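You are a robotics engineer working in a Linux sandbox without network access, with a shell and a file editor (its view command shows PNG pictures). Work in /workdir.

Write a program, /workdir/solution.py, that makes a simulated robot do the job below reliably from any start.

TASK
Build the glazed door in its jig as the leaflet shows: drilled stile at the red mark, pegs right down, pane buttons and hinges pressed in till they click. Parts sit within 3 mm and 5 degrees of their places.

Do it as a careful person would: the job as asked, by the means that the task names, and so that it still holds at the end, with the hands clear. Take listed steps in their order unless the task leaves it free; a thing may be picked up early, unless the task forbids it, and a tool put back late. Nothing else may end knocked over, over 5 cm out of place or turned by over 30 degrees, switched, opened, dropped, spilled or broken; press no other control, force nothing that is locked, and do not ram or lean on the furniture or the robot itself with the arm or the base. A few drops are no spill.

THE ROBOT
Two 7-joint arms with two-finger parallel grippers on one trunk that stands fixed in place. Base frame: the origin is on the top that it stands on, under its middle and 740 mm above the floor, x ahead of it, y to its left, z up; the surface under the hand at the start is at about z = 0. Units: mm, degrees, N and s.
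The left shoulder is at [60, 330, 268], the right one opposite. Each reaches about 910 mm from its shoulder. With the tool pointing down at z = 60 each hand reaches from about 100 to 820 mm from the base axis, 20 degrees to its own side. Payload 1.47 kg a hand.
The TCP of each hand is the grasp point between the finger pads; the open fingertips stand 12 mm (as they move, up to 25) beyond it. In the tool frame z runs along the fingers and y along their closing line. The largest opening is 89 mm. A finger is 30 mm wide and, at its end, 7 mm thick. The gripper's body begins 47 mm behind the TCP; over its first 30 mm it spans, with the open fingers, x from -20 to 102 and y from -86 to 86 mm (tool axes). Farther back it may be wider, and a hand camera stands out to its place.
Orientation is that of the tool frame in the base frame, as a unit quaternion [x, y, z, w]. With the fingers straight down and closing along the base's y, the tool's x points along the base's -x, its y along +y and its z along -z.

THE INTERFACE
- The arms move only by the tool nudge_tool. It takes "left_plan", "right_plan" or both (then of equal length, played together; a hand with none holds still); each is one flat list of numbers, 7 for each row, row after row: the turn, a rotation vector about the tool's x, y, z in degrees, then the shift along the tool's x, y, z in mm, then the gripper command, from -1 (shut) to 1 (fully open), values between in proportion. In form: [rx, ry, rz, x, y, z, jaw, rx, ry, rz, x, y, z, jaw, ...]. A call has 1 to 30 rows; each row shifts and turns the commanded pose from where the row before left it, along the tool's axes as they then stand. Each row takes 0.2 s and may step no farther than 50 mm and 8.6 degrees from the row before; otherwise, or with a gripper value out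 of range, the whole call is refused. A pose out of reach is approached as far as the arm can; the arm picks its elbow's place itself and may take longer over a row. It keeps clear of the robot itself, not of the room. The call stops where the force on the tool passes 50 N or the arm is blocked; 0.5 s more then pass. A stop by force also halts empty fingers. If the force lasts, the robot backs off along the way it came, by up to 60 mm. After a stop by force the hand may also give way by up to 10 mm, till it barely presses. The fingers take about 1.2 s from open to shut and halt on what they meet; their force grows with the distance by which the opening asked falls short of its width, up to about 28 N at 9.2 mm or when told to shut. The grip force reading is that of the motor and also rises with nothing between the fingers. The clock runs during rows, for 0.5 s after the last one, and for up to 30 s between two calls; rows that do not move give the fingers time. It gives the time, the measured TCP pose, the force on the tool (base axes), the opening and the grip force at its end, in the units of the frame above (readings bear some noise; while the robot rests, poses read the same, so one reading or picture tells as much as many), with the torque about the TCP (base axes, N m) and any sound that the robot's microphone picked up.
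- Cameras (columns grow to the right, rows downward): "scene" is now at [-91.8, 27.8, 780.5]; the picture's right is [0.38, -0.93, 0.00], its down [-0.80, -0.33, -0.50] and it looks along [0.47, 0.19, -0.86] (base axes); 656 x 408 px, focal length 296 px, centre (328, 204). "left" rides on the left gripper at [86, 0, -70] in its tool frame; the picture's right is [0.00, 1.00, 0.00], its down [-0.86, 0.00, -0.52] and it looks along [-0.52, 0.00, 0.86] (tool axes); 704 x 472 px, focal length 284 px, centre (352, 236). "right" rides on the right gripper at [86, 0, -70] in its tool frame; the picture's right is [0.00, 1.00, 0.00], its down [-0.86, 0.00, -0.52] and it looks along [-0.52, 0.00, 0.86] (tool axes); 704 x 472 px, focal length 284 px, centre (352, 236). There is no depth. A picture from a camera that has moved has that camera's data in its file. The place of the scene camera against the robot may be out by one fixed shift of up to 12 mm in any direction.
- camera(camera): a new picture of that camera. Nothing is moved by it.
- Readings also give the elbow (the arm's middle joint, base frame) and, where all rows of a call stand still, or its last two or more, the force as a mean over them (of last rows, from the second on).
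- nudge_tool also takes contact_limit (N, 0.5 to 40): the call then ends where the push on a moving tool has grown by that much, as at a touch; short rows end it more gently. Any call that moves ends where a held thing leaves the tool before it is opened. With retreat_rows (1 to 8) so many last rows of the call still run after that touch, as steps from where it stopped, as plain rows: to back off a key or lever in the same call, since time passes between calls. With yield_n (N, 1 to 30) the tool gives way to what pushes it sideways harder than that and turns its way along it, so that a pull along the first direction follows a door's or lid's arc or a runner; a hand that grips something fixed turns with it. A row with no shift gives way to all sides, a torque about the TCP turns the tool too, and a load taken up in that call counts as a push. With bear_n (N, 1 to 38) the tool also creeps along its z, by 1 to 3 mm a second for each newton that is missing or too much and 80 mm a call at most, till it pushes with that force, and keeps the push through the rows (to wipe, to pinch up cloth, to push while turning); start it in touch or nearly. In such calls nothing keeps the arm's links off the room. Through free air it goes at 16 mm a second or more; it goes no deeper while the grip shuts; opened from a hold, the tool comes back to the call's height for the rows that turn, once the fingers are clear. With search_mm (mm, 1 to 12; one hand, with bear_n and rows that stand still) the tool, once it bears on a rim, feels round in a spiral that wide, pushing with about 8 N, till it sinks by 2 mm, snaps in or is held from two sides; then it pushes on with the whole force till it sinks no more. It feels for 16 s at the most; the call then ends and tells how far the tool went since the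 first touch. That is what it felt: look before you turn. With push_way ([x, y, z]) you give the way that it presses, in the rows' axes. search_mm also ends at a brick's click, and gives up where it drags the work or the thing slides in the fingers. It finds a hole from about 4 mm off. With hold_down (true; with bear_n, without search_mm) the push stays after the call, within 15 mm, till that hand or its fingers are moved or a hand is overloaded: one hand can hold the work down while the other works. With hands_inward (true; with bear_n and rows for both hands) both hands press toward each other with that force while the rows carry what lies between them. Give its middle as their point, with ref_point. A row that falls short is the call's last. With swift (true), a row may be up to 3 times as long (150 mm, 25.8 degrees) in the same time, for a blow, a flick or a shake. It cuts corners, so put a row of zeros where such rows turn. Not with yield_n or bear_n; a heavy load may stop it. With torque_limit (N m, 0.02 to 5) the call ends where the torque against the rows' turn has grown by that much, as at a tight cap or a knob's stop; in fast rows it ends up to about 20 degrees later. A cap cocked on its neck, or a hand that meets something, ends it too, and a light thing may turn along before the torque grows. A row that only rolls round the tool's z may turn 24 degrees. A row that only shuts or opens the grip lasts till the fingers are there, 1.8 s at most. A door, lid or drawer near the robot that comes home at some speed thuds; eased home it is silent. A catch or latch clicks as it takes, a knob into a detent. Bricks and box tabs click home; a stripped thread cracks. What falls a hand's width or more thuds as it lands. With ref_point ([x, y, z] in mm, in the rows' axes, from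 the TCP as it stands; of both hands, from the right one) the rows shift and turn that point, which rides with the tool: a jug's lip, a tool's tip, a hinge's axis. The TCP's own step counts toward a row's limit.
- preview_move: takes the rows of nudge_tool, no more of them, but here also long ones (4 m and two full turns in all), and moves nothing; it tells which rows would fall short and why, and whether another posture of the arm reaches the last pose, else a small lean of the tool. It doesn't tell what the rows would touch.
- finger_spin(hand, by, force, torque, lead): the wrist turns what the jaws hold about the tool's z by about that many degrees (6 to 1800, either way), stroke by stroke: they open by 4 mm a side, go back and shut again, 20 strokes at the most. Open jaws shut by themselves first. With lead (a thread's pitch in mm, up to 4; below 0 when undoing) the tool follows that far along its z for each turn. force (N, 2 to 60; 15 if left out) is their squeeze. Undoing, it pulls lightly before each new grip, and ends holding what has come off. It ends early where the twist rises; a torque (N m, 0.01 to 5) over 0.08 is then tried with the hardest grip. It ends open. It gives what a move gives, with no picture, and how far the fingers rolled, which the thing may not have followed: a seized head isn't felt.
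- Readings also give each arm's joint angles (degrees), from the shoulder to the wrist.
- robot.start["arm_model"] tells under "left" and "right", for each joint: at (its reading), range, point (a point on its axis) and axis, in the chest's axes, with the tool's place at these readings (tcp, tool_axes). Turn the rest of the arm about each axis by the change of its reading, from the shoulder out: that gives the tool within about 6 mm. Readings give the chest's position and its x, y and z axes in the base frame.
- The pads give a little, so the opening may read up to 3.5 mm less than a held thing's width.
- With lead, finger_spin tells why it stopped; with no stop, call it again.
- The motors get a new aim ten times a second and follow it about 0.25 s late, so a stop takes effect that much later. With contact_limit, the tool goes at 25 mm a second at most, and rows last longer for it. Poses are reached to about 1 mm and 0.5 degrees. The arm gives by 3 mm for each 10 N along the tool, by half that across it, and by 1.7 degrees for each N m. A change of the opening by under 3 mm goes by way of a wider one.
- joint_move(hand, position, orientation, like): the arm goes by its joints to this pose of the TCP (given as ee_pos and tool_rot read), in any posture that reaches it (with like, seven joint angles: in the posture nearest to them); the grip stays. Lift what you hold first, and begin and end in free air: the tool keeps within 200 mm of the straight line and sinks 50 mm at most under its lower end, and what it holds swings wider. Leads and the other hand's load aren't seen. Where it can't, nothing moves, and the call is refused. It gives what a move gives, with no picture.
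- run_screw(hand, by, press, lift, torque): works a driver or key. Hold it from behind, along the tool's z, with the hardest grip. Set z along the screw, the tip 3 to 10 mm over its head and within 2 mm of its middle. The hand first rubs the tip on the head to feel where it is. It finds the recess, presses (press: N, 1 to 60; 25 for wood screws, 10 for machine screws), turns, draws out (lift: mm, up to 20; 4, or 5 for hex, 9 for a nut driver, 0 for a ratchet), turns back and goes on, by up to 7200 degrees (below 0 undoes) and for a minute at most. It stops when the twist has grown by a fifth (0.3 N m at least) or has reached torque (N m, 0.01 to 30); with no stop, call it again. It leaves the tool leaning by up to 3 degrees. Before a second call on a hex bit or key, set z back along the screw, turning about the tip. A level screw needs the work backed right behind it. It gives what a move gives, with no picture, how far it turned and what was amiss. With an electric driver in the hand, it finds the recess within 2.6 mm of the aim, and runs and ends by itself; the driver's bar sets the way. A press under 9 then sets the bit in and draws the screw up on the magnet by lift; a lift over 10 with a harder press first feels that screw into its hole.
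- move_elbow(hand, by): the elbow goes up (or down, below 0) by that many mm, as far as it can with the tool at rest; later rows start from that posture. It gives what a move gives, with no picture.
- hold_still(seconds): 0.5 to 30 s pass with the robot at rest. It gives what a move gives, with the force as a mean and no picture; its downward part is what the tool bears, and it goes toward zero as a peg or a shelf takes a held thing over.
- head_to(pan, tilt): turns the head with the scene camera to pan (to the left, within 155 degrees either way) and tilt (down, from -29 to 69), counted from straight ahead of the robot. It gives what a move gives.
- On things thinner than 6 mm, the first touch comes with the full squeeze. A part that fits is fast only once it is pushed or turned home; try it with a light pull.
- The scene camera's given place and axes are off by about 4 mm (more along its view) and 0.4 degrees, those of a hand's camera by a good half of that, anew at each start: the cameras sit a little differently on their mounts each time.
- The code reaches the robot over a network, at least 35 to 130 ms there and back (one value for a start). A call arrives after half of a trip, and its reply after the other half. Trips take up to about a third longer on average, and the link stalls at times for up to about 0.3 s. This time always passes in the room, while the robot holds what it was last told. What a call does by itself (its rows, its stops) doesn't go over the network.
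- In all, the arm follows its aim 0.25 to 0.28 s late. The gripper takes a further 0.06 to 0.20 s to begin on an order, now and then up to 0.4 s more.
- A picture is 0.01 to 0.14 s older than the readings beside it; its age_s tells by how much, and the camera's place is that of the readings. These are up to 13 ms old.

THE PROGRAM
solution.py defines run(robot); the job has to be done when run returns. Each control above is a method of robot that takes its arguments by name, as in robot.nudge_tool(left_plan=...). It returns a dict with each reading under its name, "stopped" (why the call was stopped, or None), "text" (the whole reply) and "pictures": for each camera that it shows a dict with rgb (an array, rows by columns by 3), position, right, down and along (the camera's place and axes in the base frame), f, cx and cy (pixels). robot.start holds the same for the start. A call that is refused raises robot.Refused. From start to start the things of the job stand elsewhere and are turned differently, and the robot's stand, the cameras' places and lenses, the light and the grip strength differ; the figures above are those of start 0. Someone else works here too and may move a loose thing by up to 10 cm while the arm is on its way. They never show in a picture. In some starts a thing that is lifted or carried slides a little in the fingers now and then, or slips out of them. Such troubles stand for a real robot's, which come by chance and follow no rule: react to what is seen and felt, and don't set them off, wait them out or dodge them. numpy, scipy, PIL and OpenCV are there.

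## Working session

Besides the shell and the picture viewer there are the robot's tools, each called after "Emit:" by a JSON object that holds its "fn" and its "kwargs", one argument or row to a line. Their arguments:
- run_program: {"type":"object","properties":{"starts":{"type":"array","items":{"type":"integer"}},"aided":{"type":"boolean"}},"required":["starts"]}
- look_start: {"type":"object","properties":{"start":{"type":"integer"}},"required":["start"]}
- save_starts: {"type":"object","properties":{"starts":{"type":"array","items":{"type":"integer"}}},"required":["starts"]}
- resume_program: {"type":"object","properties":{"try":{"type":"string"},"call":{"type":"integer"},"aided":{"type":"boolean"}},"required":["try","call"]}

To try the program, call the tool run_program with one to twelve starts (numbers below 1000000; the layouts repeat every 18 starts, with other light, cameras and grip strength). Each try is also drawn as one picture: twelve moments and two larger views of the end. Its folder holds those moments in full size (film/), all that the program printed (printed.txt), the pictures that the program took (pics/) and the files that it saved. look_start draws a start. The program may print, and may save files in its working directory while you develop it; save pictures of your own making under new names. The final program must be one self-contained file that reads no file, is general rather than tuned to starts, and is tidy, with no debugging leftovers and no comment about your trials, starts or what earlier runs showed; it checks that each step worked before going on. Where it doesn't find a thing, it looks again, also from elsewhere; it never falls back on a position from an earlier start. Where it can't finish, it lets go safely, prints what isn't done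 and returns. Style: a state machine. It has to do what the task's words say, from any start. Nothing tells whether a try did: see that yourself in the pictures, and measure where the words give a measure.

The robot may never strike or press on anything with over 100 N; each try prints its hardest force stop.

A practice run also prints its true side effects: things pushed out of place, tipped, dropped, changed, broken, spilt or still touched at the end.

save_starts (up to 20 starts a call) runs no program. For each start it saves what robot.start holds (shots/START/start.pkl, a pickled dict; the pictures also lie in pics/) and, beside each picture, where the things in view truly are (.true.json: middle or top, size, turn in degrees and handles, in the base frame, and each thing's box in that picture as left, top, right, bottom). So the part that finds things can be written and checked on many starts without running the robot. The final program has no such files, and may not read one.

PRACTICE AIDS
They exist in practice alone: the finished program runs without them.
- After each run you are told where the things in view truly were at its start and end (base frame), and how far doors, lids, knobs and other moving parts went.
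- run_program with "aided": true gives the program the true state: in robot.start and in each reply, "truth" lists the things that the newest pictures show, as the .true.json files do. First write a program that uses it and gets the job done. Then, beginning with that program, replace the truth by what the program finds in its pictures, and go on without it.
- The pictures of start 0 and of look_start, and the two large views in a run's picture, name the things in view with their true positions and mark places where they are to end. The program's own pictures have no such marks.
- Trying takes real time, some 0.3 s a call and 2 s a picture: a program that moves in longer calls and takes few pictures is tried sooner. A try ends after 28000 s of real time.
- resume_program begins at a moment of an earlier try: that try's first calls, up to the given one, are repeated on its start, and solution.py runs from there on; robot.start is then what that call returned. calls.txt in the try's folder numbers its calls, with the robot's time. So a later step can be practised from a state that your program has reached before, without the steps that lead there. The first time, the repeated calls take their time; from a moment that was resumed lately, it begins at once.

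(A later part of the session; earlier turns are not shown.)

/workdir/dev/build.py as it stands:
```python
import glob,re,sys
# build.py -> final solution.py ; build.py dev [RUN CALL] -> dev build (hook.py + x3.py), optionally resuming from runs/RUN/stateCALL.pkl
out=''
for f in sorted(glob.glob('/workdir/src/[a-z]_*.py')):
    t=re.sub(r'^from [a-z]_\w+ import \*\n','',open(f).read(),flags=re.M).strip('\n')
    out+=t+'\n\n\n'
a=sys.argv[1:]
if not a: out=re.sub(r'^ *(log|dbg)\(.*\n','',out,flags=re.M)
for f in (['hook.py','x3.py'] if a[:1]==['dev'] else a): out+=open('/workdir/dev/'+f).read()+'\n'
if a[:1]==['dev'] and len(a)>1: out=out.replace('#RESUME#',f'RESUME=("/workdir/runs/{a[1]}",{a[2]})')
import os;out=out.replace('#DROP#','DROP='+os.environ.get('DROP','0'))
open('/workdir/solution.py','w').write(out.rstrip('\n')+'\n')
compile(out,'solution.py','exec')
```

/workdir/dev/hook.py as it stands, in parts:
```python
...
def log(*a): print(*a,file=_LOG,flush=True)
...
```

Emit:
{"fn": "run_program", "kwargs": {
  "starts": [97,103,104,105,106,107,108,109,110,111,112,113]
}}

```text
start 97: the program ran to its end; ended at 913 s after 562 calls; force stops 0; side effects: none; picture: runs/048_start97/film.png
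truly, at the start (base frame, mm): drilled hinge stile middle [378.0, -159.0, 9.0], turned 45.0 degrees; plain stile middle [318.0, -97.0, 9.0], turned 47.0 degrees; door rail middle [100.0, -91.0, 9.0], turned -149.0 degrees; door rail middle [243.0, -444.0, 9.0], turned 143.0 degrees; long glazing bar middle [784.0, -482.0, 9.0], turned -56.0 degrees; short glazing bar middle [908.0, -353.0, 9.0], turned -178.0 degrees; corner peg middle [518.0, -108.0, 21.0], turned -45.0 degrees; frosted pane middle [623.0, -570.0, 16.0], turned -41.0 degrees; corner peg middle [548.0, -138.0, 21.0], turned -45.0 degrees; frosted pane middle [715.0, -659.0, 16.0], turned -44.0 degrees; corner peg middle [578.0, -168.0, 21.0], turned -45.0 degrees; frosted pane middle [679.0, -514.0, 16.0], turned -53.0 degrees; corner peg middle [607.0, -197.0, 21.0], turned -45.0 degrees; frosted pane middle [782.0, -602.0, 16.0], turned -51.0 degrees; pane button middle [621.0, -247.0, 10.0], turned -110.0 degrees; pane button middle [667.0, -257.0, 17.0], turned -45.0 degrees
truly, at the end (base frame, mm): drilled hinge stile middle [564.0, -271.0, 21.0], turned -45.0 degrees; plain stile middle [454.0, -380.0, 21.0], turned 135.0 degrees; door rail middle [592.0, -409.0, 21.0], turned -135.0 degrees; door rail middle [426.0, -242.0, 21.0], turned 45.0 degrees; long glazing bar middle [509.0, -326.0, 21.0], turned -45.0 degrees; short glazing bar middle [509.0, -326.0, 21.0], turned 45.0 degrees; frosted pane middle [570.0, -340.0, 27.0], turned -45.0 degrees; frosted pane middle [450.0, -312.0, 27.0], turned -45.0 degrees; frosted pane middle [496.0, -266.0, 27.0], turned -45.0 degrees; frosted pane middle [524.0, -385.0, 27.0], turned -45.0 degrees; pane button middle [562.0, -424.0, 33.0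], turned 176.0 degrees; pane button middle [456.0, -227.0, 33.0], turned 15.0 degrees; pane button middle [411.0, -272.0, 33.0], turned 30.0 degrees; cup hinge middle [612.0, -310.0, 49.0], turned -45.0 degrees; cup hinge middle [525.0, -222.0, 49.0], turned -45.0 degrees

start 103: the program ran to its end; ended at 805 s after 642 calls; force stops 0; side effects: none; picture: runs/048_start103/film.png
truly, at the start (base frame, mm): drilled hinge stile middle [337.0, 119.0, 9.0], turned -2.0 degrees; plain stile middle [346.0, 196.0, 9.0], turned -3.0 degrees; door rail middle [331.0, 271.0, 9.0], turned -1.0 degrees; door rail middle [253.0, 377.0, 9.0], turned -1.0 degrees; long glazing bar middle [416.0, -388.0, 9.0], turned -90.0 degrees; short glazing bar middle [101.0, -166.0, 9.0], turned -53.0 degrees; corner peg middle [490.0, 57.0, 21.0], turned -90.0 degrees; frosted pane middle [257.0, -338.0, 16.0], turned -93.0 degrees; corner peg middle [490.0, 15.0, 21.0], turned -90.0 degrees; frosted pane middle [237.0, -470.0, 16.0], turned -92.0 degrees; corner peg middle [490.0, -27.0, 21.0], turned -90.0 degrees; frosted pane middle [329.0, -339.0, 16.0], turned -90.0 degrees; corner peg middle [490.0, -69.0, 21.0], turned -90.0 degrees; frosted pane middle [329.0, -475.0, 16.0], turned -85.0 degrees; pane button middle [490.0, -111.0, 17.0], turned -90.0 degrees; pane button middle [490.0, -153.0, 17.0], turned -90.0 degrees
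truly, at the end (base frame, mm): drilled hinge stile middle [407.0, -90.0, 21.0], turned -90.0 degrees; plain stile middle [253.0, -90.0, 21.0], turned 90.0 degrees; door rail middle [330.0, 28.0, 21.0], turned 0.0 degrees; door rail middle [330.0, -207.0, 21.0], turned 180.0 degrees; long glazing bar middle [330.0, -90.0, 21.0], turned -90.0 degrees; short glazing bar middle [330.0, -90.0, 21.0], turned 0.0 degrees; corner peg middle [250.0, 30.0, 29.0], turned -79.0 degrees; frosted pane middle [362.0, -143.0, 27.0], turned -90.0 degrees; corner peg middle [410.0, 30.0, 29.0], turned -79.0 degrees; frosted pane middle [299.0, -37.0, 27.0], turned 90.0 degrees; frosted pane middle [361.0, -38.0, 27.0], turned -90.0 degrees; corner peg middle [410.0, -210.0, 29.0], turned -101.0 degrees; frosted pane middle [299.0, -142.0, 27.0], turned -90.0 degrees; pane button middle [362.0, 18.0, 33.0], turned -44.0 degrees; pane button middle [298.0, 18.0, 33.0], turned 60.0 degrees; pane button middle [362.0, -197.0, 33.0], turned -60.0 degrees

start 104: the program ran to its end; ended at 769 s after 599 calls; force stops 0; side effects: none; picture: runs/048_start104/film.png
truly, at the start (base frame, mm): drilled hinge stile middle [366.0, -77.0, 9.0], turned -3.0 degrees; plain stile middle [406.0, -6.0, 9.0], turned -1.0 degrees; door rail middle [305.0, 69.0, 9.0], turned -4.0 degrees; door rail middle [236.0, 178.0, 9.0], turned 164.0 degrees; long glazing bar middle [135.0, -632.0, 9.0], turned 92.0 degrees; short glazing bar middle [450.0, -651.0, 9.0], turned -44.0 degrees; corner peg middle [490.0, -143.0, 21.0], turned -90.0 degrees; frosted pane middle [239.0, -539.0, 16.0], turned -93.0 degrees; corner peg middle [490.0, -185.0, 21.0], turned -90.0 degrees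; frosted pane middle [241.0, -671.0, 16.0], turned -90.0 degrees; corner peg middle [490.0, -227.0, 21.0], turned -90.0 degrees; frosted pane middle [330.0, -535.0, 16.0], turned -88.0 degrees; corner peg middle [490.0, -269.0, 21.0], turned -90.0 degrees; frosted pane middle [328.0, -668.0, 16.0], turned -94.0 degrees; pane button middle [490.0, -311.0, 17.0], turned -90.0 degrees; pane button middle [490.0, -353.0, 17.0], turned -90.0 degrees
truly, at the end (base frame, mm): drilled hinge stile middle [407.0, -290.0, 21.0], turned -90.0 degrees; plain stile middle [253.0, -290.0, 21.0], turned 90.0 degrees; door rail middle [330.0, -173.0, 21.0], turned 0.0 degrees; door rail middle [330.0, -407.0, 21.0], turned 180.0 degrees; long glazing bar middle [330.0, -290.0, 21.0], turned -90.0 degrees; short glazing bar middle [330.0, -290.0, 21.0], turned 0.0 degrees; corner peg middle [250.0, -170.0, 29.0], turned -101.0 degrees; frosted pane middle [363.0, -343.0, 27.0], turned -90.0 degrees; corner peg middle [410.0, -170.0, 29.0], turned -113.0 degrees; frosted pane middle [299.0, -341.0, 27.0], turned -90.0 degrees; corner peg middle [250.0, -410.0, 29.0], turned -168.0 degrees; frosted pane middle [363.0, -239.0, 27.0], turned -90.0 degrees; frosted pane middle [298.0, -238.0, 27.0], turned -90.0 degrees; pane button middle [362.0, -183.0, 33.0], turned -45.0 degrees; pane button middle [298.0, -183.0, 33.0], turned -32.0 degrees; pane button middle [362.0, -397.0, 33.0], turned -72.0 degrees

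start 105: the program ran to its end; ended at 811 s after 760 calls; force stops 0; side effects: none; picture: runs/048_start105/film.png
truly, at the start (base frame, mm): drilled hinge stile middle [271.0, 264.0, 9.0], turned 3.0 degrees; plain stile middle [265.0, 337.0, 9.0], turned 1.0 degrees; door rail middle [298.0, 415.0, 9.0], turned 5.0 degrees; door rail middle [290.0, 571.0, 9.0], turned -40.0 degrees; long glazing bar middle [360.0, -229.0, 9.0], turned -91.0 degrees; short glazing bar middle [497.0, -224.0, 9.0], turned 136.0 degrees; corner peg middle [440.0, 207.0, 21.0], turned -90.0 degrees; frosted pane middle [198.0, -184.0, 16.0], turned -87.0 degrees; corner peg middle [440.0, 165.0, 21.0], turned -90.0 degrees; frosted pane middle [191.0, -321.0, 16.0], turned -90.0 degrees; corner peg middle [440.0, 123.0, 21.0], turned -90.0 degrees; frosted pane middle [279.0, -189.0, 16.0], turned -90.0 degrees; corner peg middle [440.0, 81.0, 21.0], turned -90.0 degrees; frosted pane middle [269.0, -323.0, 16.0], turned -93.0 degrees; pane button middle [440.0, 39.0, 17.0], turned -90.0 degrees; pane button middle [440.0, -3.0, 17.0], turned -90.0 degrees
truly, at the end (base frame, mm): drilled hinge stile middle [357.0, 60.0, 21.0], turned -90.0 degrees; plain stile middle [203.0, 60.0, 21.0], turned 90.0 degrees; door rail middle [280.0, 177.0, 21.0], turned 0.0 degrees; door rail middle [280.0, -57.0, 21.0], turned -180.0 degrees; long glazing bar middle [280.0, 60.0, 21.0], turned -90.0 degrees; short glazing bar middle [280.0, 60.0, 21.0], turned 180.0 degrees; corner peg middle [200.0, 180.0, 29.0], turned -101.0 degrees; frosted pane middle [312.0, 8.0, 27.0], turned -90.0 degrees; corner peg middle [360.0, 180.0, 29.0], turned -124.0 degrees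; frosted pane middle [248.0, 7.0, 27.0], turned 90.0 degrees; corner peg middle [200.0, -60.0, 29.0], turned -101.0 degrees; frosted pane middle [312.0, 113.0, 27.0], turned -90.0 degrees; corner peg middle [360.0, -60.0, 29.0], turned -101.0 degrees; frosted pane middle [248.0, 112.0, 27.0], turned -90.0 degrees; pane button middle [312.0, 167.0, 33.0], turned -57.0 degrees; pane button middle [248.0, 167.0, 33.0], turned -75.0 degrees

start 106: the program ran to its end; ended at 889 s after 758 calls; force stops 0; side effects: none; picture: runs/048_start106/film.png
truly, at the start (base frame, mm): drilled hinge stile middle [329.0, 225.0, 9.0], turned 0.0 degrees; plain stile middle [404.0, 298.0, 9.0], turned 1.0 degrees; door rail middle [250.0, 376.0, 9.0], turned -5.0 degrees; door rail middle [221.0, 478.0, 9.0], turned 15.0 degrees; long glazing bar middle [397.0, -262.0, 9.0], turned -91.0 degrees; short glazing bar middle [545.0, -289.0, 9.0], turned 146.0 degrees; corner peg middle [490.0, 157.0, 21.0], turned -90.0 degrees; frosted pane middle [241.0, -239.0, 16.0], turned -90.0 degrees; corner peg middle [490.0, 115.0, 21.0], turned -90.0 degrees; frosted pane middle [241.0, -371.0, 16.0], turned -90.0 degrees; corner peg middle [490.0, 73.0, 21.0], turned -90.0 degrees; frosted pane middle [325.0, -242.0, 16.0], turned -87.0 degrees; corner peg middle [490.0, 31.0, 21.0], turned -90.0 degrees; frosted pane middle [332.0, -377.0, 16.0], turned -86.0 degrees; pane button middle [490.0, -11.0, 17.0], turned -90.0 degrees; pane button middle [490.0, -53.0, 17.0], turned -90.0 degrees
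truly, at the end (base frame, mm): drilled hinge stile middle [407.0, 10.0, 21.0], turned -90.0 degrees; plain stile middle [253.0, 10.0, 21.0], turned 90.0 degrees; door rail middle [330.0, 127.0, 21.0], turned 0.0 degrees; door rail middle [330.0, -107.0, 21.0], turned 180.0 degrees; long glazing bar middle [330.0, 10.0, 21.0], turned -90.0 degrees; short glazing bar middle [330.0, 10.0, 21.0], turned 0.0 degrees; corner peg middle [250.0, 130.0, 29.0], turned -80.0 degrees; frosted pane middle [363.0, -43.0, 27.0], turned -90.0 degrees; corner peg middle [410.0, 130.0, 29.0], turned -80.0 degrees; frosted pane middle [299.0, 61.0, 27.0], turned -90.0 degrees; corner peg middle [250.0, -110.0, 29.0], turned -81.0 degrees; frosted pane middle [363.0, 63.0, 27.0], turned -90.0 degrees; corner peg middle [410.0, -110.0, 29.0], turned -100.0 degrees; frosted pane middle [299.0, -42.0, 27.0], turned -91.0 degrees; pane button middle [362.0, 117.0, 33.0], turned -59.0 degrees; pane button middle [298.0, 117.0, 33.0], turned -30.0 degrees

start 107: the program ran to its end; ended at 858 s after 680 calls; force stops 0; side effects: none; picture: runs/048_start107/film.png
truly, at the start (base frame, mm): drilled hinge stile middle [268.0, 276.0, 9.0], turned -3.0 degrees; plain stile middle [309.0, 354.0, 9.0], turned -2.0 degrees; door rail middle [265.0, 422.0, 9.0], turned 0.0 degrees; door rail middle [321.0, 600.0, 9.0], turned -128.0 degrees; long glazing bar middle [442.0, -271.0, 9.0], turned -111.0 degrees; short glazing bar middle [97.0, -58.0, 9.0], turned 111.0 degrees; corner peg middle [440.0, 207.0, 21.0], turned -90.0 degrees; frosted pane middle [195.0, -195.0, 16.0], turned -88.0 degrees; corner peg middle [440.0, 165.0, 21.0], turned -90.0 degrees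; frosted pane middle [191.0, -321.0, 16.0], turned -90.0 degrees; corner peg middle [440.0, 123.0, 21.0], turned -90.0 degrees; frosted pane middle [272.0, -185.0, 16.0], turned -94.0 degrees; corner peg middle [440.0, 81.0, 21.0], turned -90.0 degrees; frosted pane middle [278.0, -300.0, 15.0], turned -83.0 degrees; pane button middle [440.0, 39.0, 17.0], turned -90.0 degrees; pane button middle [440.0, -3.0, 17.0], turned -90.0 degrees
truly, at the end (base frame, mm): drilled hinge stile middle [357.0, 60.0, 21.0], turned -90.0 degrees; plain stile middle [203.0, 60.0, 21.0], turned 90.0 degrees; door rail middle [280.0, 177.0, 21.0], turned 0.0 degrees; door rail middle [280.0, -57.0, 21.0], turned -180.0 degrees; long glazing bar middle [280.0, 60.0, 21.0], turned -90.0 degrees; short glazing bar middle [280.0, 60.0, 21.0], turned 180.0 degrees; corner peg middle [200.0, 180.0, 29.0], turned -100.0 degrees; frosted pane middle [313.0, 7.0, 27.0], turned -90.0 degrees; corner peg middle [360.0, 180.0, 29.0], turned -81.0 degrees; frosted pane middle [249.0, 7.0, 27.0], turned 90.0 degrees; corner peg middle [200.0, -60.0, 29.0], turned -102.0 degrees; frosted pane middle [313.0, 112.0, 27.0], turned -90.0 degrees; corner peg middle [360.0, -60.0, 29.0], turned -124.0 degrees; frosted pane middle [249.0, 112.0, 27.0], turned -90.0 degrees; pane button middle [312.0, 167.0, 33.0], turned -59.0 degrees; pane button middle [248.0, 167.0, 33.0], turned -75.0 degrees

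start 108: the program ran to its end; ended at 841 s after 700 calls; force stops 0; side effects: none; picture: runs/048_start108/film.png
truly, at the start (base frame, mm): drilled hinge stile middle [296.0, 327.0, 9.0], turned -177.0 degrees; plain stile middle [363.0, 404.0, 9.0], turned 0.0 degrees; door rail middle [133.0, 468.0, 9.0], turned -180.0 degrees; door rail middle [222.0, 564.0, 9.0], turned 7.0 degrees; long glazing bar middle [505.0, -135.0, 9.0], turned -178.0 degrees; short glazing bar middle [593.0, -226.0, 9.0], turned 7.0 degrees; corner peg middle [490.0, 257.0, 21.0], turned -90.0 degrees; frosted pane middle [244.0, -145.0, 16.0], turned -94.0 degrees; corner peg middle [490.0, 215.0, 21.0], turned -90.0 degrees; frosted pane middle [241.0, -271.0, 16.0], turned -90.0 degrees; corner peg middle [490.0, 173.0, 21.0], turned -90.0 degrees; frosted pane middle [323.0, -132.0, 16.0], turned -92.0 degrees; corner peg middle [490.0, 131.0, 21.0], turned -90.0 degrees; frosted pane middle [317.0, -264.0, 16.0], turned -87.0 degrees; pane button middle [490.0, 89.0, 17.0], turned -90.0 degrees; pane button middle [467.0, 48.0, 10.0], turned 4.0 degrees
truly, at the end (base frame, mm): drilled hinge stile middle [407.0, 110.0, 21.0], turned -90.0 degrees; plain stile middle [253.0, 110.0, 21.0], turned 90.0 degrees; door rail middle [330.0, 227.0, 21.0], turned 0.0 degrees; door rail middle [330.0, -7.0, 21.0], turned 180.0 degrees; long glazing bar middle [330.0, 110.0, 21.0], turned -90.0 degrees; short glazing bar middle [330.0, 110.0, 21.0], turned 0.0 degrees; corner peg middle [250.0, 230.0, 29.0], turned -58.0 degrees; frosted pane middle [363.0, 57.0, 27.0], turned -90.0 degrees; corner peg middle [410.0, 230.0, 29.0], turned -57.0 degrees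; frosted pane middle [299.0, 57.0, 27.0], turned -90.0 degrees; corner peg middle [250.0, -10.0, 29.0], turned -101.0 degrees; frosted pane middle [362.0, 163.0, 27.0], turned -90.0 degrees; corner peg middle [410.0, -10.0, 29.0], turned -102.0 degrees; frosted pane middle [298.0, 162.0, 27.0], turned -90.0 degrees; pane button middle [362.0, 217.0, 33.0], turned -45.0 degrees; pane button middle [298.0, 217.0, 33.0], turned 6.0 degrees

start 109: the program ran to its end; ended at 995 s after 809 calls; force stops 0; side effects: none; picture: runs/048_start109/film.png
truly, at the start (base frame, mm): drilled hinge stile middle [272.0, 266.0, 9.0], turned 0.0 degrees; plain stile middle [293.0, 344.0, 9.0], turned -1.0 degrees; door rail middle [159.0, 442.0, 9.0], turned -9.0 degrees; door rail middle [433.0, 632.0, 9.0], turned -174.0 degrees; long glazing bar middle [347.0, -231.0, 9.0], turned -85.0 degrees; short glazing bar middle [471.0, -236.0, 9.0], turned 34.0 degrees; corner peg middle [440.0, 207.0, 21.0], turned -90.0 degrees; frosted pane middle [191.0, -189.0, 16.0], turned -90.0 degrees; corner peg middle [440.0, 165.0, 21.0], turned -90.0 degrees; frosted pane middle [189.0, -321.0, 16.0], turned -87.0 degrees; corner peg middle [440.0, 123.0, 21.0], turned -90.0 degrees; frosted pane middle [274.0, -193.0, 16.0], turned -87.0 degrees; corner peg middle [440.0, 81.0, 21.0], turned -90.0 degrees; frosted pane middle [264.0, -326.0, 16.0], turned -89.0 degrees; pane button middle [440.0, 39.0, 17.0], turned -90.0 degrees; pane button middle [440.0, -3.0, 17.0], turned -90.0 degrees
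truly, at the end (base frame, mm): drilled hinge stile middle [357.0, 60.0, 21.0], turned -90.0 degrees; plain stile middle [203.0, 60.0, 21.0], turned 90.0 degrees; door rail middle [280.0, 177.0, 21.0], turned 0.0 degrees; door rail middle [280.0, -57.0, 21.0], turned 180.0 degrees; long glazing bar middle [280.0, 60.0, 21.0], turned -90.0 degrees; short glazing bar middle [281.0, 60.0, 21.0], turned -180.0 degrees; corner peg middle [200.0, 180.0, 29.0], turned -99.0 degrees; frosted pane middle [312.0, 8.0, 27.0], turned -90.0 degrees; corner peg middle [360.0, 180.0, 29.0], turned -123.0 degrees; frosted pane middle [249.0, 9.0, 27.0], turned 90.0 degrees; corner peg middle [200.0, -60.0, 29.0], turned -101.0 degrees; frosted pane middle [312.0, 112.0, 27.0], turned -90.0 degrees; corner peg middle [360.0, -60.0, 29.0], turned -101.0 degrees; frosted pane middle [247.0, 112.0, 27.0], turned -90.0 degrees; pane button middle [312.0, 167.0, 33.0], turned -76.0 degrees; pane button middle [248.0, 167.0, 33.0], turned -91.0 degrees

start 110: the program ran to its end; ended at 809 s after 691 calls; force stops 0; side effects: none; picture: runs/048_start110/film.png
truly, at the start (base frame, mm): drilled hinge stile middle [274.0, 267.0, 9.0], turned 0.0 degrees; plain stile middle [324.0, 337.0, 9.0], turned 0.0 degrees; door rail middle [251.0, 411.0, 9.0], turned 5.0 degrees; door rail middle [306.0, 580.0, 9.0], turned 120.0 degrees; long glazing bar middle [351.0, -245.0, 9.0], turned -92.0 degrees; short glazing bar middle [402.0, -209.0, 9.0], turned -94.0 degrees; corner peg middle [440.0, 207.0, 21.0], turned -90.0 degrees; frosted pane middle [193.0, -183.0, 16.0], turned -95.0 degrees; corner peg middle [440.0, 165.0, 21.0], turned -90.0 degrees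; frosted pane middle [204.0, -314.0, 16.0], turned -83.0 degrees; corner peg middle [440.0, 123.0, 21.0], turned -90.0 degrees; frosted pane middle [280.0, -184.0, 16.0], turned -93.0 degrees; corner peg middle [440.0, 81.0, 21.0], turned -90.0 degrees; frosted pane middle [280.0, -329.0, 16.0], turned -91.0 degrees; pane button middle [440.0, 39.0, 17.0], turned -90.0 degrees; pane button middle [440.0, -3.0, 17.0], turned -90.0 degrees
truly, at the end (base frame, mm): drilled hinge stile middle [357.0, 60.0, 21.0], turned -90.0 degrees; plain stile middle [203.0, 60.0, 21.0], turned 90.0 degrees; door rail middle [280.0, 177.0, 21.0], turned 0.0 degrees; door rail middle [280.0, -57.0, 21.0], turned -180.0 degrees; long glazing bar middle [280.0, 60.0, 21.0], turned -90.0 degrees; short glazing bar middle [280.0, 60.0, 21.0], turned 0.0 degrees; corner peg middle [200.0, 181.0, 29.0], turned -101.0 degrees; frosted pane middle [312.0, 8.0, 27.0], turned -89.0 degrees; corner peg middle [360.0, 180.0, 29.0], turned -74.0 degrees; frosted pane middle [249.0, 111.0, 27.0], turned 90.0 degrees; corner peg middle [200.0, -60.0, 29.0], turned -101.0 degrees; frosted pane middle [313.0, 113.0, 27.0], turned -90.0 degrees; corner peg middle [360.0, -60.0, 29.0], turned -112.0 degrees; frosted pane middle [248.0, 8.0, 27.0], turned -90.0 degrees; pane button middle [312.0, 167.0, 33.0], turned -45.0 degrees; pane button middle [248.0, 167.0, 33.0], turned -77.0 degrees

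start 111: the program ran to its end; ended at 1024 s after 948 calls; force stops 0; side effects: none; picture: runs/048_start111/film.png
truly, at the start (base frame, mm): drilled hinge stile middle [254.0, 262.0, 9.0], turned 3.0 degrees; plain stile middle [292.0, 350.0, 9.0], turned -2.0 degrees; door rail middle [240.0, 422.0, 9.0], turned -1.0 degrees; long glazing bar middle [358.0, -267.0, 9.0], turned -92.0 degrees; short glazing bar middle [517.0, -288.0, 9.0], turned -120.0 degrees; corner peg middle [440.0, 207.0, 21.0], turned -90.0 degrees; frosted pane middle [205.0, -181.0, 16.0], turned -90.0 degrees; corner peg middle [440.0, 165.0, 21.0], turned -90.0 degrees; frosted pane middle [207.0, -324.0, 16.0], turned -90.0 degrees; corner peg middle [440.0, 123.0, 21.0], turned -90.0 degrees; frosted pane middle [279.0, -189.0, 16.0], turned -90.0 degrees; corner peg middle [440.0, 81.0, 21.0], turned -90.0 degrees; frosted pane middle [282.0, -327.0, 16.0], turned -89.0 degrees; pane button middle [440.0, 39.0, 17.0], turned -90.0 degrees; pane button middle [414.0, -14.0, 10.0], turned 24.0 degrees; pane button middle [408.0, -54.0, 10.0], turned -119.0 degrees
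truly, at the end (base frame, mm): drilled hinge stile middle [357.0, 60.0, 21.0], turned -90.0 degrees; plain stile middle [203.0, 60.0, 21.0], turned 90.0 degrees; door rail middle [280.0, 177.0, 21.0], turned 0.0 degrees; door rail middle [280.0, -57.0, 21.0], turned 180.0 degrees; long glazing bar middle [280.0, 60.0, 21.0], turned -90.0 degrees; short glazing bar middle [280.0, 60.0, 21.0], turned 0.0 degrees; corner peg middle [200.0, 180.0, 29.0], turned -101.0 degrees; frosted pane middle [313.0, 7.0, 27.0], turned -90.0 degrees; corner peg middle [360.0, 180.0, 29.0], turned -78.0 degrees; frosted pane middle [249.0, 111.0, 27.0], turned 90.0 degrees; corner peg middle [200.0, -60.0, 29.0], turned -102.0 degrees; frosted pane middle [311.0, 112.0, 27.0], turned -90.0 degrees; corner peg middle [360.0, -60.0, 29.0], turned -91.0 degrees; frosted pane middle [249.0, 7.0, 27.0], turned -90.0 degrees; pane button middle [312.0, 167.0, 33.0], turned -45.0 degrees; pane button middle [248.0, -47.0, 33.0], turned 135.0 degrees

start 112: the program ran to its end; ended at 1283 s after 686 calls; force stops 0; side effects: none; picture: runs/048_start112/film.png
truly, at the start (base frame, mm): drilled hinge stile middle [330.0, -131.0, 9.0], turned -132.0 degrees; plain stile middle [289.0, -70.0, 9.0], turned 45.0 degrees; door rail middle [198.0, -58.0, 9.0], turned 45.0 degrees; door rail middle [124.0, -36.0, 9.0], turned 46.0 degrees; long glazing bar middle [782.0, -654.0, 9.0], turned -131.0 degrees; short glazing bar middle [831.0, -402.0, 9.0], turned -47.0 degrees; corner peg middle [483.0, -73.0, 21.0], turned -45.0 degrees; frosted pane middle [583.0, -531.0, 16.0], turned -46.0 degrees; corner peg middle [513.0, -103.0, 21.0], turned -45.0 degrees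; frosted pane middle [685.0, -606.0, 16.0], turned -42.0 degrees; corner peg middle [542.0, -132.0, 21.0], turned -45.0 degrees; frosted pane middle [649.0, -467.0, 16.0], turned -45.0 degrees; corner peg middle [572.0, -162.0, 21.0], turned -45.0 degrees; frosted pane middle [742.0, -560.0, 16.0], turned -45.0 degrees; pane button middle [602.0, -192.0, 17.0], turned -45.0 degrees; pane button middle [631.0, -221.0, 17.0], turned -45.0 degrees
truly, at the end (base frame, mm): drilled hinge stile middle [529.0, -235.0, 21.0], turned -45.0 degrees; plain stile middle [419.0, -345.0, 21.0], turned 135.0 degrees; door rail middle [391.0, -207.0, 21.0], turned 45.0 degrees; door rail middle [557.0, -373.0, 21.0], turned -135.0 degrees; long glazing bar middle [474.0, -290.0, 21.0], turned 135.0 degrees; short glazing bar middle [474.0, -290.0, 21.0], turned -135.0 degrees; frosted pane middle [534.0, -304.0, 27.0], turned -45.0 degrees; corner peg middle [445.0, -148.0, 29.0], turned -34.0 degrees; frosted pane middle [416.0, -276.0, 27.0], turned -45.0 degrees; corner peg middle [615.0, -318.0, 29.0], turned -78.0 degrees; frosted pane middle [460.0, -230.0, 27.0], turned -44.0 degrees; frosted pane middle [489.0, -350.0, 27.0], turned -44.0 degrees; pane button middle [420.0, -192.0, 33.0], turned -1.0 degrees; pane button middle [375.0, -237.0, 33.0], turned 15.0 degrees; pane button middle [527.0, -388.0, 33.0], turned -29.0 degrees; pane button middle [573.0, -343.0, 33.0], turned -164.0 degrees

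start 113: the program ran to its end; ended at 746 s after 582 calls; force stops 0; side effects: none; picture: runs/048_start113/film.png
truly, at the start (base frame, mm): drilled hinge stile middle [357.0, 317.0, 9.0], turned 180.0 degrees; plain stile middle [474.0, 402.0, 9.0], turned 0.0 degrees; door rail middle [219.0, 497.0, 9.0], turned 33.0 degrees; door rail middle [394.0, 624.0, 9.0], turned -66.0 degrees; long glazing bar middle [403.0, -220.0, 9.0], turned -89.0 degrees; short glazing bar middle [525.0, -310.0, 9.0], turned 101.0 degrees; corner peg middle [490.0, 257.0, 21.0], turned -90.0 degrees; frosted pane middle [247.0, -143.0, 16.0], turned -91.0 degrees; corner peg middle [490.0, 215.0, 21.0], turned -90.0 degrees; frosted pane middle [241.0, -277.0, 16.0], turned -97.0 degrees; corner peg middle [490.0, 173.0, 21.0], turned -90.0 degrees; frosted pane middle [329.0, -139.0, 16.0], turned -90.0 degrees; corner peg middle [490.0, 131.0, 21.0], turned -90.0 degrees; frosted pane middle [321.0, -263.0, 16.0], turned -88.0 degrees; pane button middle [490.0, 89.0, 17.0], turned -90.0 degrees; pane button middle [490.0, 47.0, 17.0], turned -90.0 degrees
truly, at the end (base frame, mm): drilled hinge stile middle [407.0, 110.0, 21.0], turned -90.0 degrees; plain stile middle [253.0, 110.0, 21.0], turned 90.0 degrees; door rail middle [330.0, 227.0, 21.0], turned 0.0 degrees; door rail middle [330.0, -7.0, 21.0], turned -180.0 degrees; long glazing bar middle [330.0, 110.0, 21.0], turned -90.0 degrees; short glazing bar middle [330.0, 110.0, 21.0], turned -180.0 degrees; corner peg middle [250.0, 230.0, 29.0], turned -57.0 degrees; frosted pane middle [363.0, 57.0, 27.0], turned -90.0 degrees; corner peg middle [410.0, 230.0, 29.0], turned -124.0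 degrees; frosted pane middle [298.0, 59.0, 27.0], turned -90.0 degrees; corner peg middle [250.0, -10.0, 29.0], turned -101.0 degrees; frosted pane middle [363.0, 163.0, 27.0], turned -90.0 degrees; corner peg middle [410.0, -10.0, 29.0], turned -102.0 degrees; frosted pane middle [299.0, 162.0, 27.0], turned -90.0 degrees; pane button middle [362.0, 217.0, 33.0], turned -44.0 degrees; pane button middle [298.0, 217.0, 33.0], turned -45.0 degrees
```

```bash
cd /workdir; cat > dev/sum.sh <<'E'
for d in /workdir/runs/$1_start*; do echo "${d##*start}: $(grep -c PLACED $d/log.txt) $(grep TROUBLE $d/log.txt | sed 's/TROUBLE the //; s/.*held thing left.*/SLIP/' | uniq -c | awk '{$1=$1};1' | tr '\n' ';' | cut -c1-400)"; done
E
sh dev/sum.sh 048
```

```text
103: 20 
104: 20 
105: 20 
106: 20 1 drilled stile isn't where it was;1 short bar isn't in the fingers as it should be;1 SLIP;
107: 20 1 SLIP;1 pane has turned in the fingers;
108: 20 
109: 20 
110: 20 
111: 20 1 TROUBLE no way to carry the rail;
112: 20 1 SLIP;1 peg doesn't go into its place;1 SLIP;1 long bar isn't in the fingers as it should be;1 SLIP;1 hinge has turned in the fingers;1 hinge isn't in the fingers as it should be;1 fingers don't get down beside the hinge;
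113: 20 
97: 20 1 plain stile isn't where it was;
```

```bash
cd /workdir && grep -m2 -i "heard\|snap\|click" runs/048_start103/log.txt | cut -c1-260; for d in runs/048_start*; do echo -n "${d##*start}: $(grep -ci 'snap\|click' $d/log.txt) R$(grep -c RECHECK $d/log.txt) N$(grep -c NOGLIDE $d/log.txt) S$(grep -c 'stage' $d/log.txt) L$(grep -c 'STATE lift_again\|STATE find_lodged' $d/log.txt); "; done; echo; grep -B14 -A14 "TROUBLE no way to carry" runs/048_start111/log.txt | grep -v "pic " | cut -c1-140; grep "stage" runs/048_start1{09,10,11}/log.txt | cut -c1-130
```

```text
  #540 t654.2 r1278 nudge r [362.5, 17.4, 58.6] F [-1.4, 0.2, -1.5] w 12.9  {'contact_limit': 3} heard: snap | stopped in row 9 (right hand): the force on the tool changed by as much as was asked; the commanded pose now lies on the row's line, as far along as 
  #558 t677.2 r1312 nudge r [362.2, -196.8, 58.9] F [-0.8, -0.5, 1.5] w 12.9  {'bear_n': 20, 'search_mm': 2} the right tool went since the first touch: [-0.9, -0.4, -0.7] | heard: snap | stopped in row 6 (right hand): it sank and bears again, or is held from t
103: 6 R0 N0 S0 L0; 104: 6 R1 N0 S0 L0; 105: 6 R1 N0 S0 L0; 106: 6 R0 N0 S0 L0; 107: 6 R0 N0 S0 L0; 108: 6 R0 N0 S0 L0; 109: 6 R1 N0 S1 L2; 110: 6 R0 N0 S0 L0; 111: 6 R0 N2 S1 L0; 112: 6 R0 N0 S5 L3; 113: 6 R0 N0 S0 L0; 97: 6 R0 N0 S3 L0; 
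  #257 t207.9 r576 nudge l [61.4, 491.1, 53.2] F [-0.1, 0.4, -0.2] w 64.4   
STATE pick 257
sight [0.2 0.2 0. ] r[0. 0. 0.] 2.28
  #259 t209.8 r581 nudge l [62.2, 490.6, 28.0] F [0.0, -0.7, 0.2] w 64.4  {'contact_limit': 5} 
  #260 t211.2 r584 nudge l [62.3, 490.7, 28.0] F [0.6, 0.7, -0.2] w 46.0   
  #261 t213.2 r591 nudge l [63.4, 490.9, 57.0] F [0.4, 0.2, -0.7] w 46.0   
STATE carry 261
held [-0.3 -0.2 -0.5] r[ 0.  -0.  -0.1] 0.76 0.76
NOGLIDE
  #263 t215.1 r598 nudge l [62.5, 490.2, 86.7] F [-0.2, 0.4, -0.7] w 46.0   
TROUBLE no way to carry the rail
STATE recover 263
  #264 t216.9 r603 nudge l [62.3, 490.0, 88.9] F [0.4, 1.2, -0.7] w 46.0   
STATE carry 264
held [-0.   0.   0.1] r[ 0.  0. -0.] 0.78 0.78
  predicted [ 102.  -63.  -91.  139.  108.  -69. -168.] 40 -33.0
  #266 t224.4 r619 nudge l [279.2, 426.4, 57.0] F [0.1, -0.9, -0.5] w 46.0 [  81  -49  -84  154  116  -57 -113]  
  #267 t227.6 r626 nudge l [362.7, 401.9, 56.2] F [0.5, 0.0, -1.3] w 46.0 [ 102  -62  -91  139  109  -69 -168]  
STATE line_up 267
held [ 0.   0.  -0.2] r[0.  0.1 0. ] 0.70 0.70
  #269 t229.7 r631 nudge l [363.3, 403.0, 35.2] F [0.0, -0.4, -0.7] w 46.0   
runs/048_start109/log.txt:STATE approach 564 pane left [40.  0. 26.] lean 28 cost 4.6 stage
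runs/048_start111/log.txt:STATE approach 837 pane button right [  1. -17.  34.] lean 45 cost 5.1 stage
```

View /workdir/runs/048_start112/film.png

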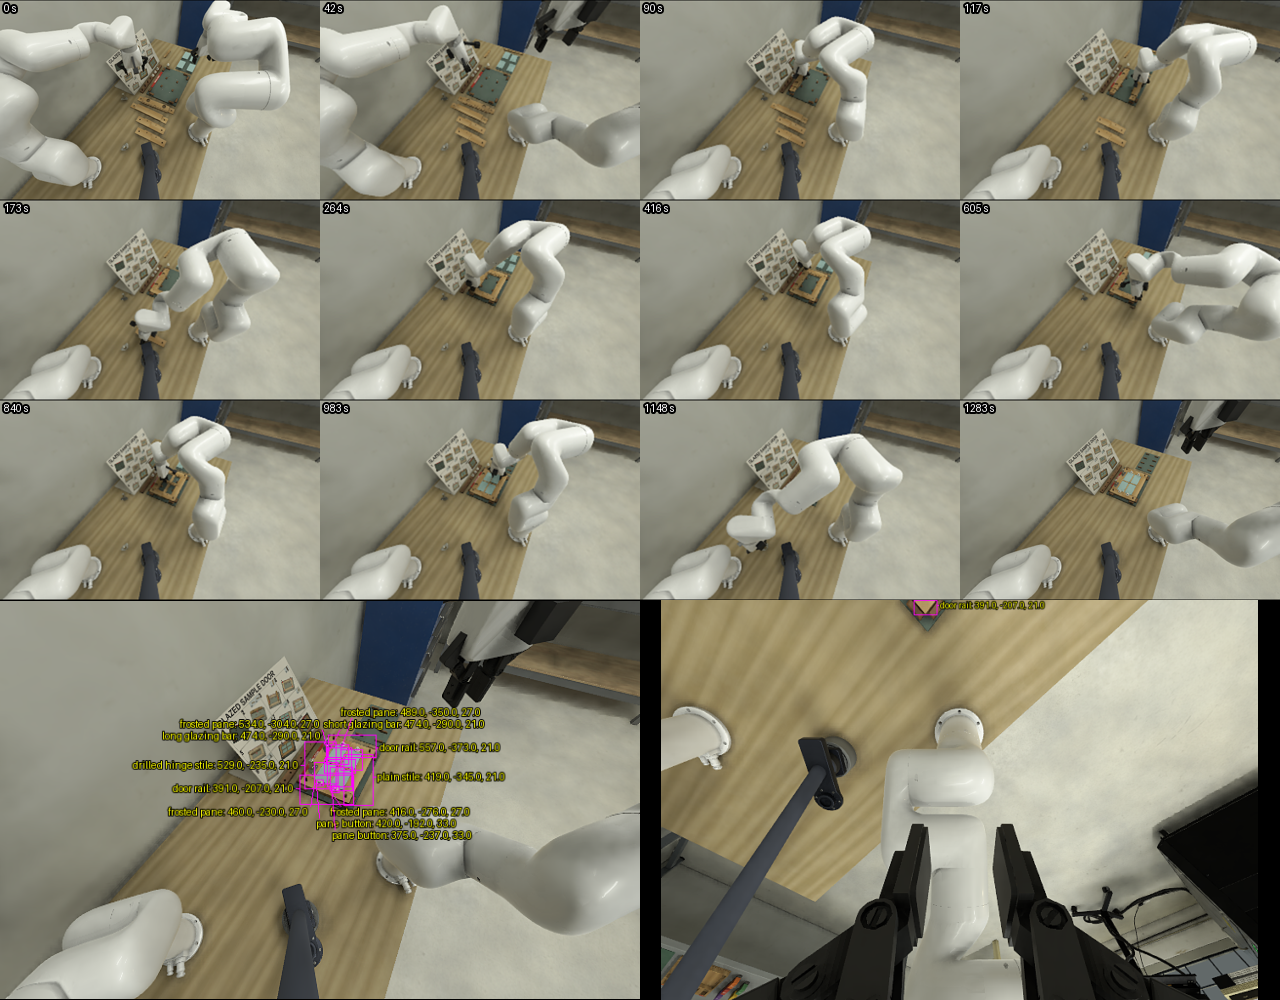

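```bash
cd /workdir && python3 dev/build.py && cp solution.py final_049.py && grep -nE "\b(log|dbg|P)\(|open\(|pickle|truth" solution.py | grep -v "np.log" | head; awk 'length>120' solution.py | wc -l; grep -n "^ *#" solution.py | cut -c1-130
```

```text
0
15:# --------------------------------------------------------------------------- geometry
271:# --------------------------------------------------------------------------- the workplace
272:# The jig's frame has its origin on the table under the door's middle, x toward the red mark.
310:# --------------------------------------------------------------------------- the hand
351:# --------------------------------------------------------------------------- the parts
577:# --------------------------------------------------------------------------- seeing
772:# --------------------------------------------------------------------------- finding the parts
976:# --------------------------------------------------------------------------- the arms
1003:    # ----- kinematics
1078:    # ----- calls to the robot
1308:# --------------------------------------------------------------------------- both arms at the bench
1341:    # ----- moving
1407:    # ----- looking
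1467:    # ----- keeping track of the parts
1539:# --------------------------------------------------------------------------- choosing a grasp
1739:# --------------------------------------------------------------------------- the job
1813:    # ----- measurements
1914:    # ----- states
```

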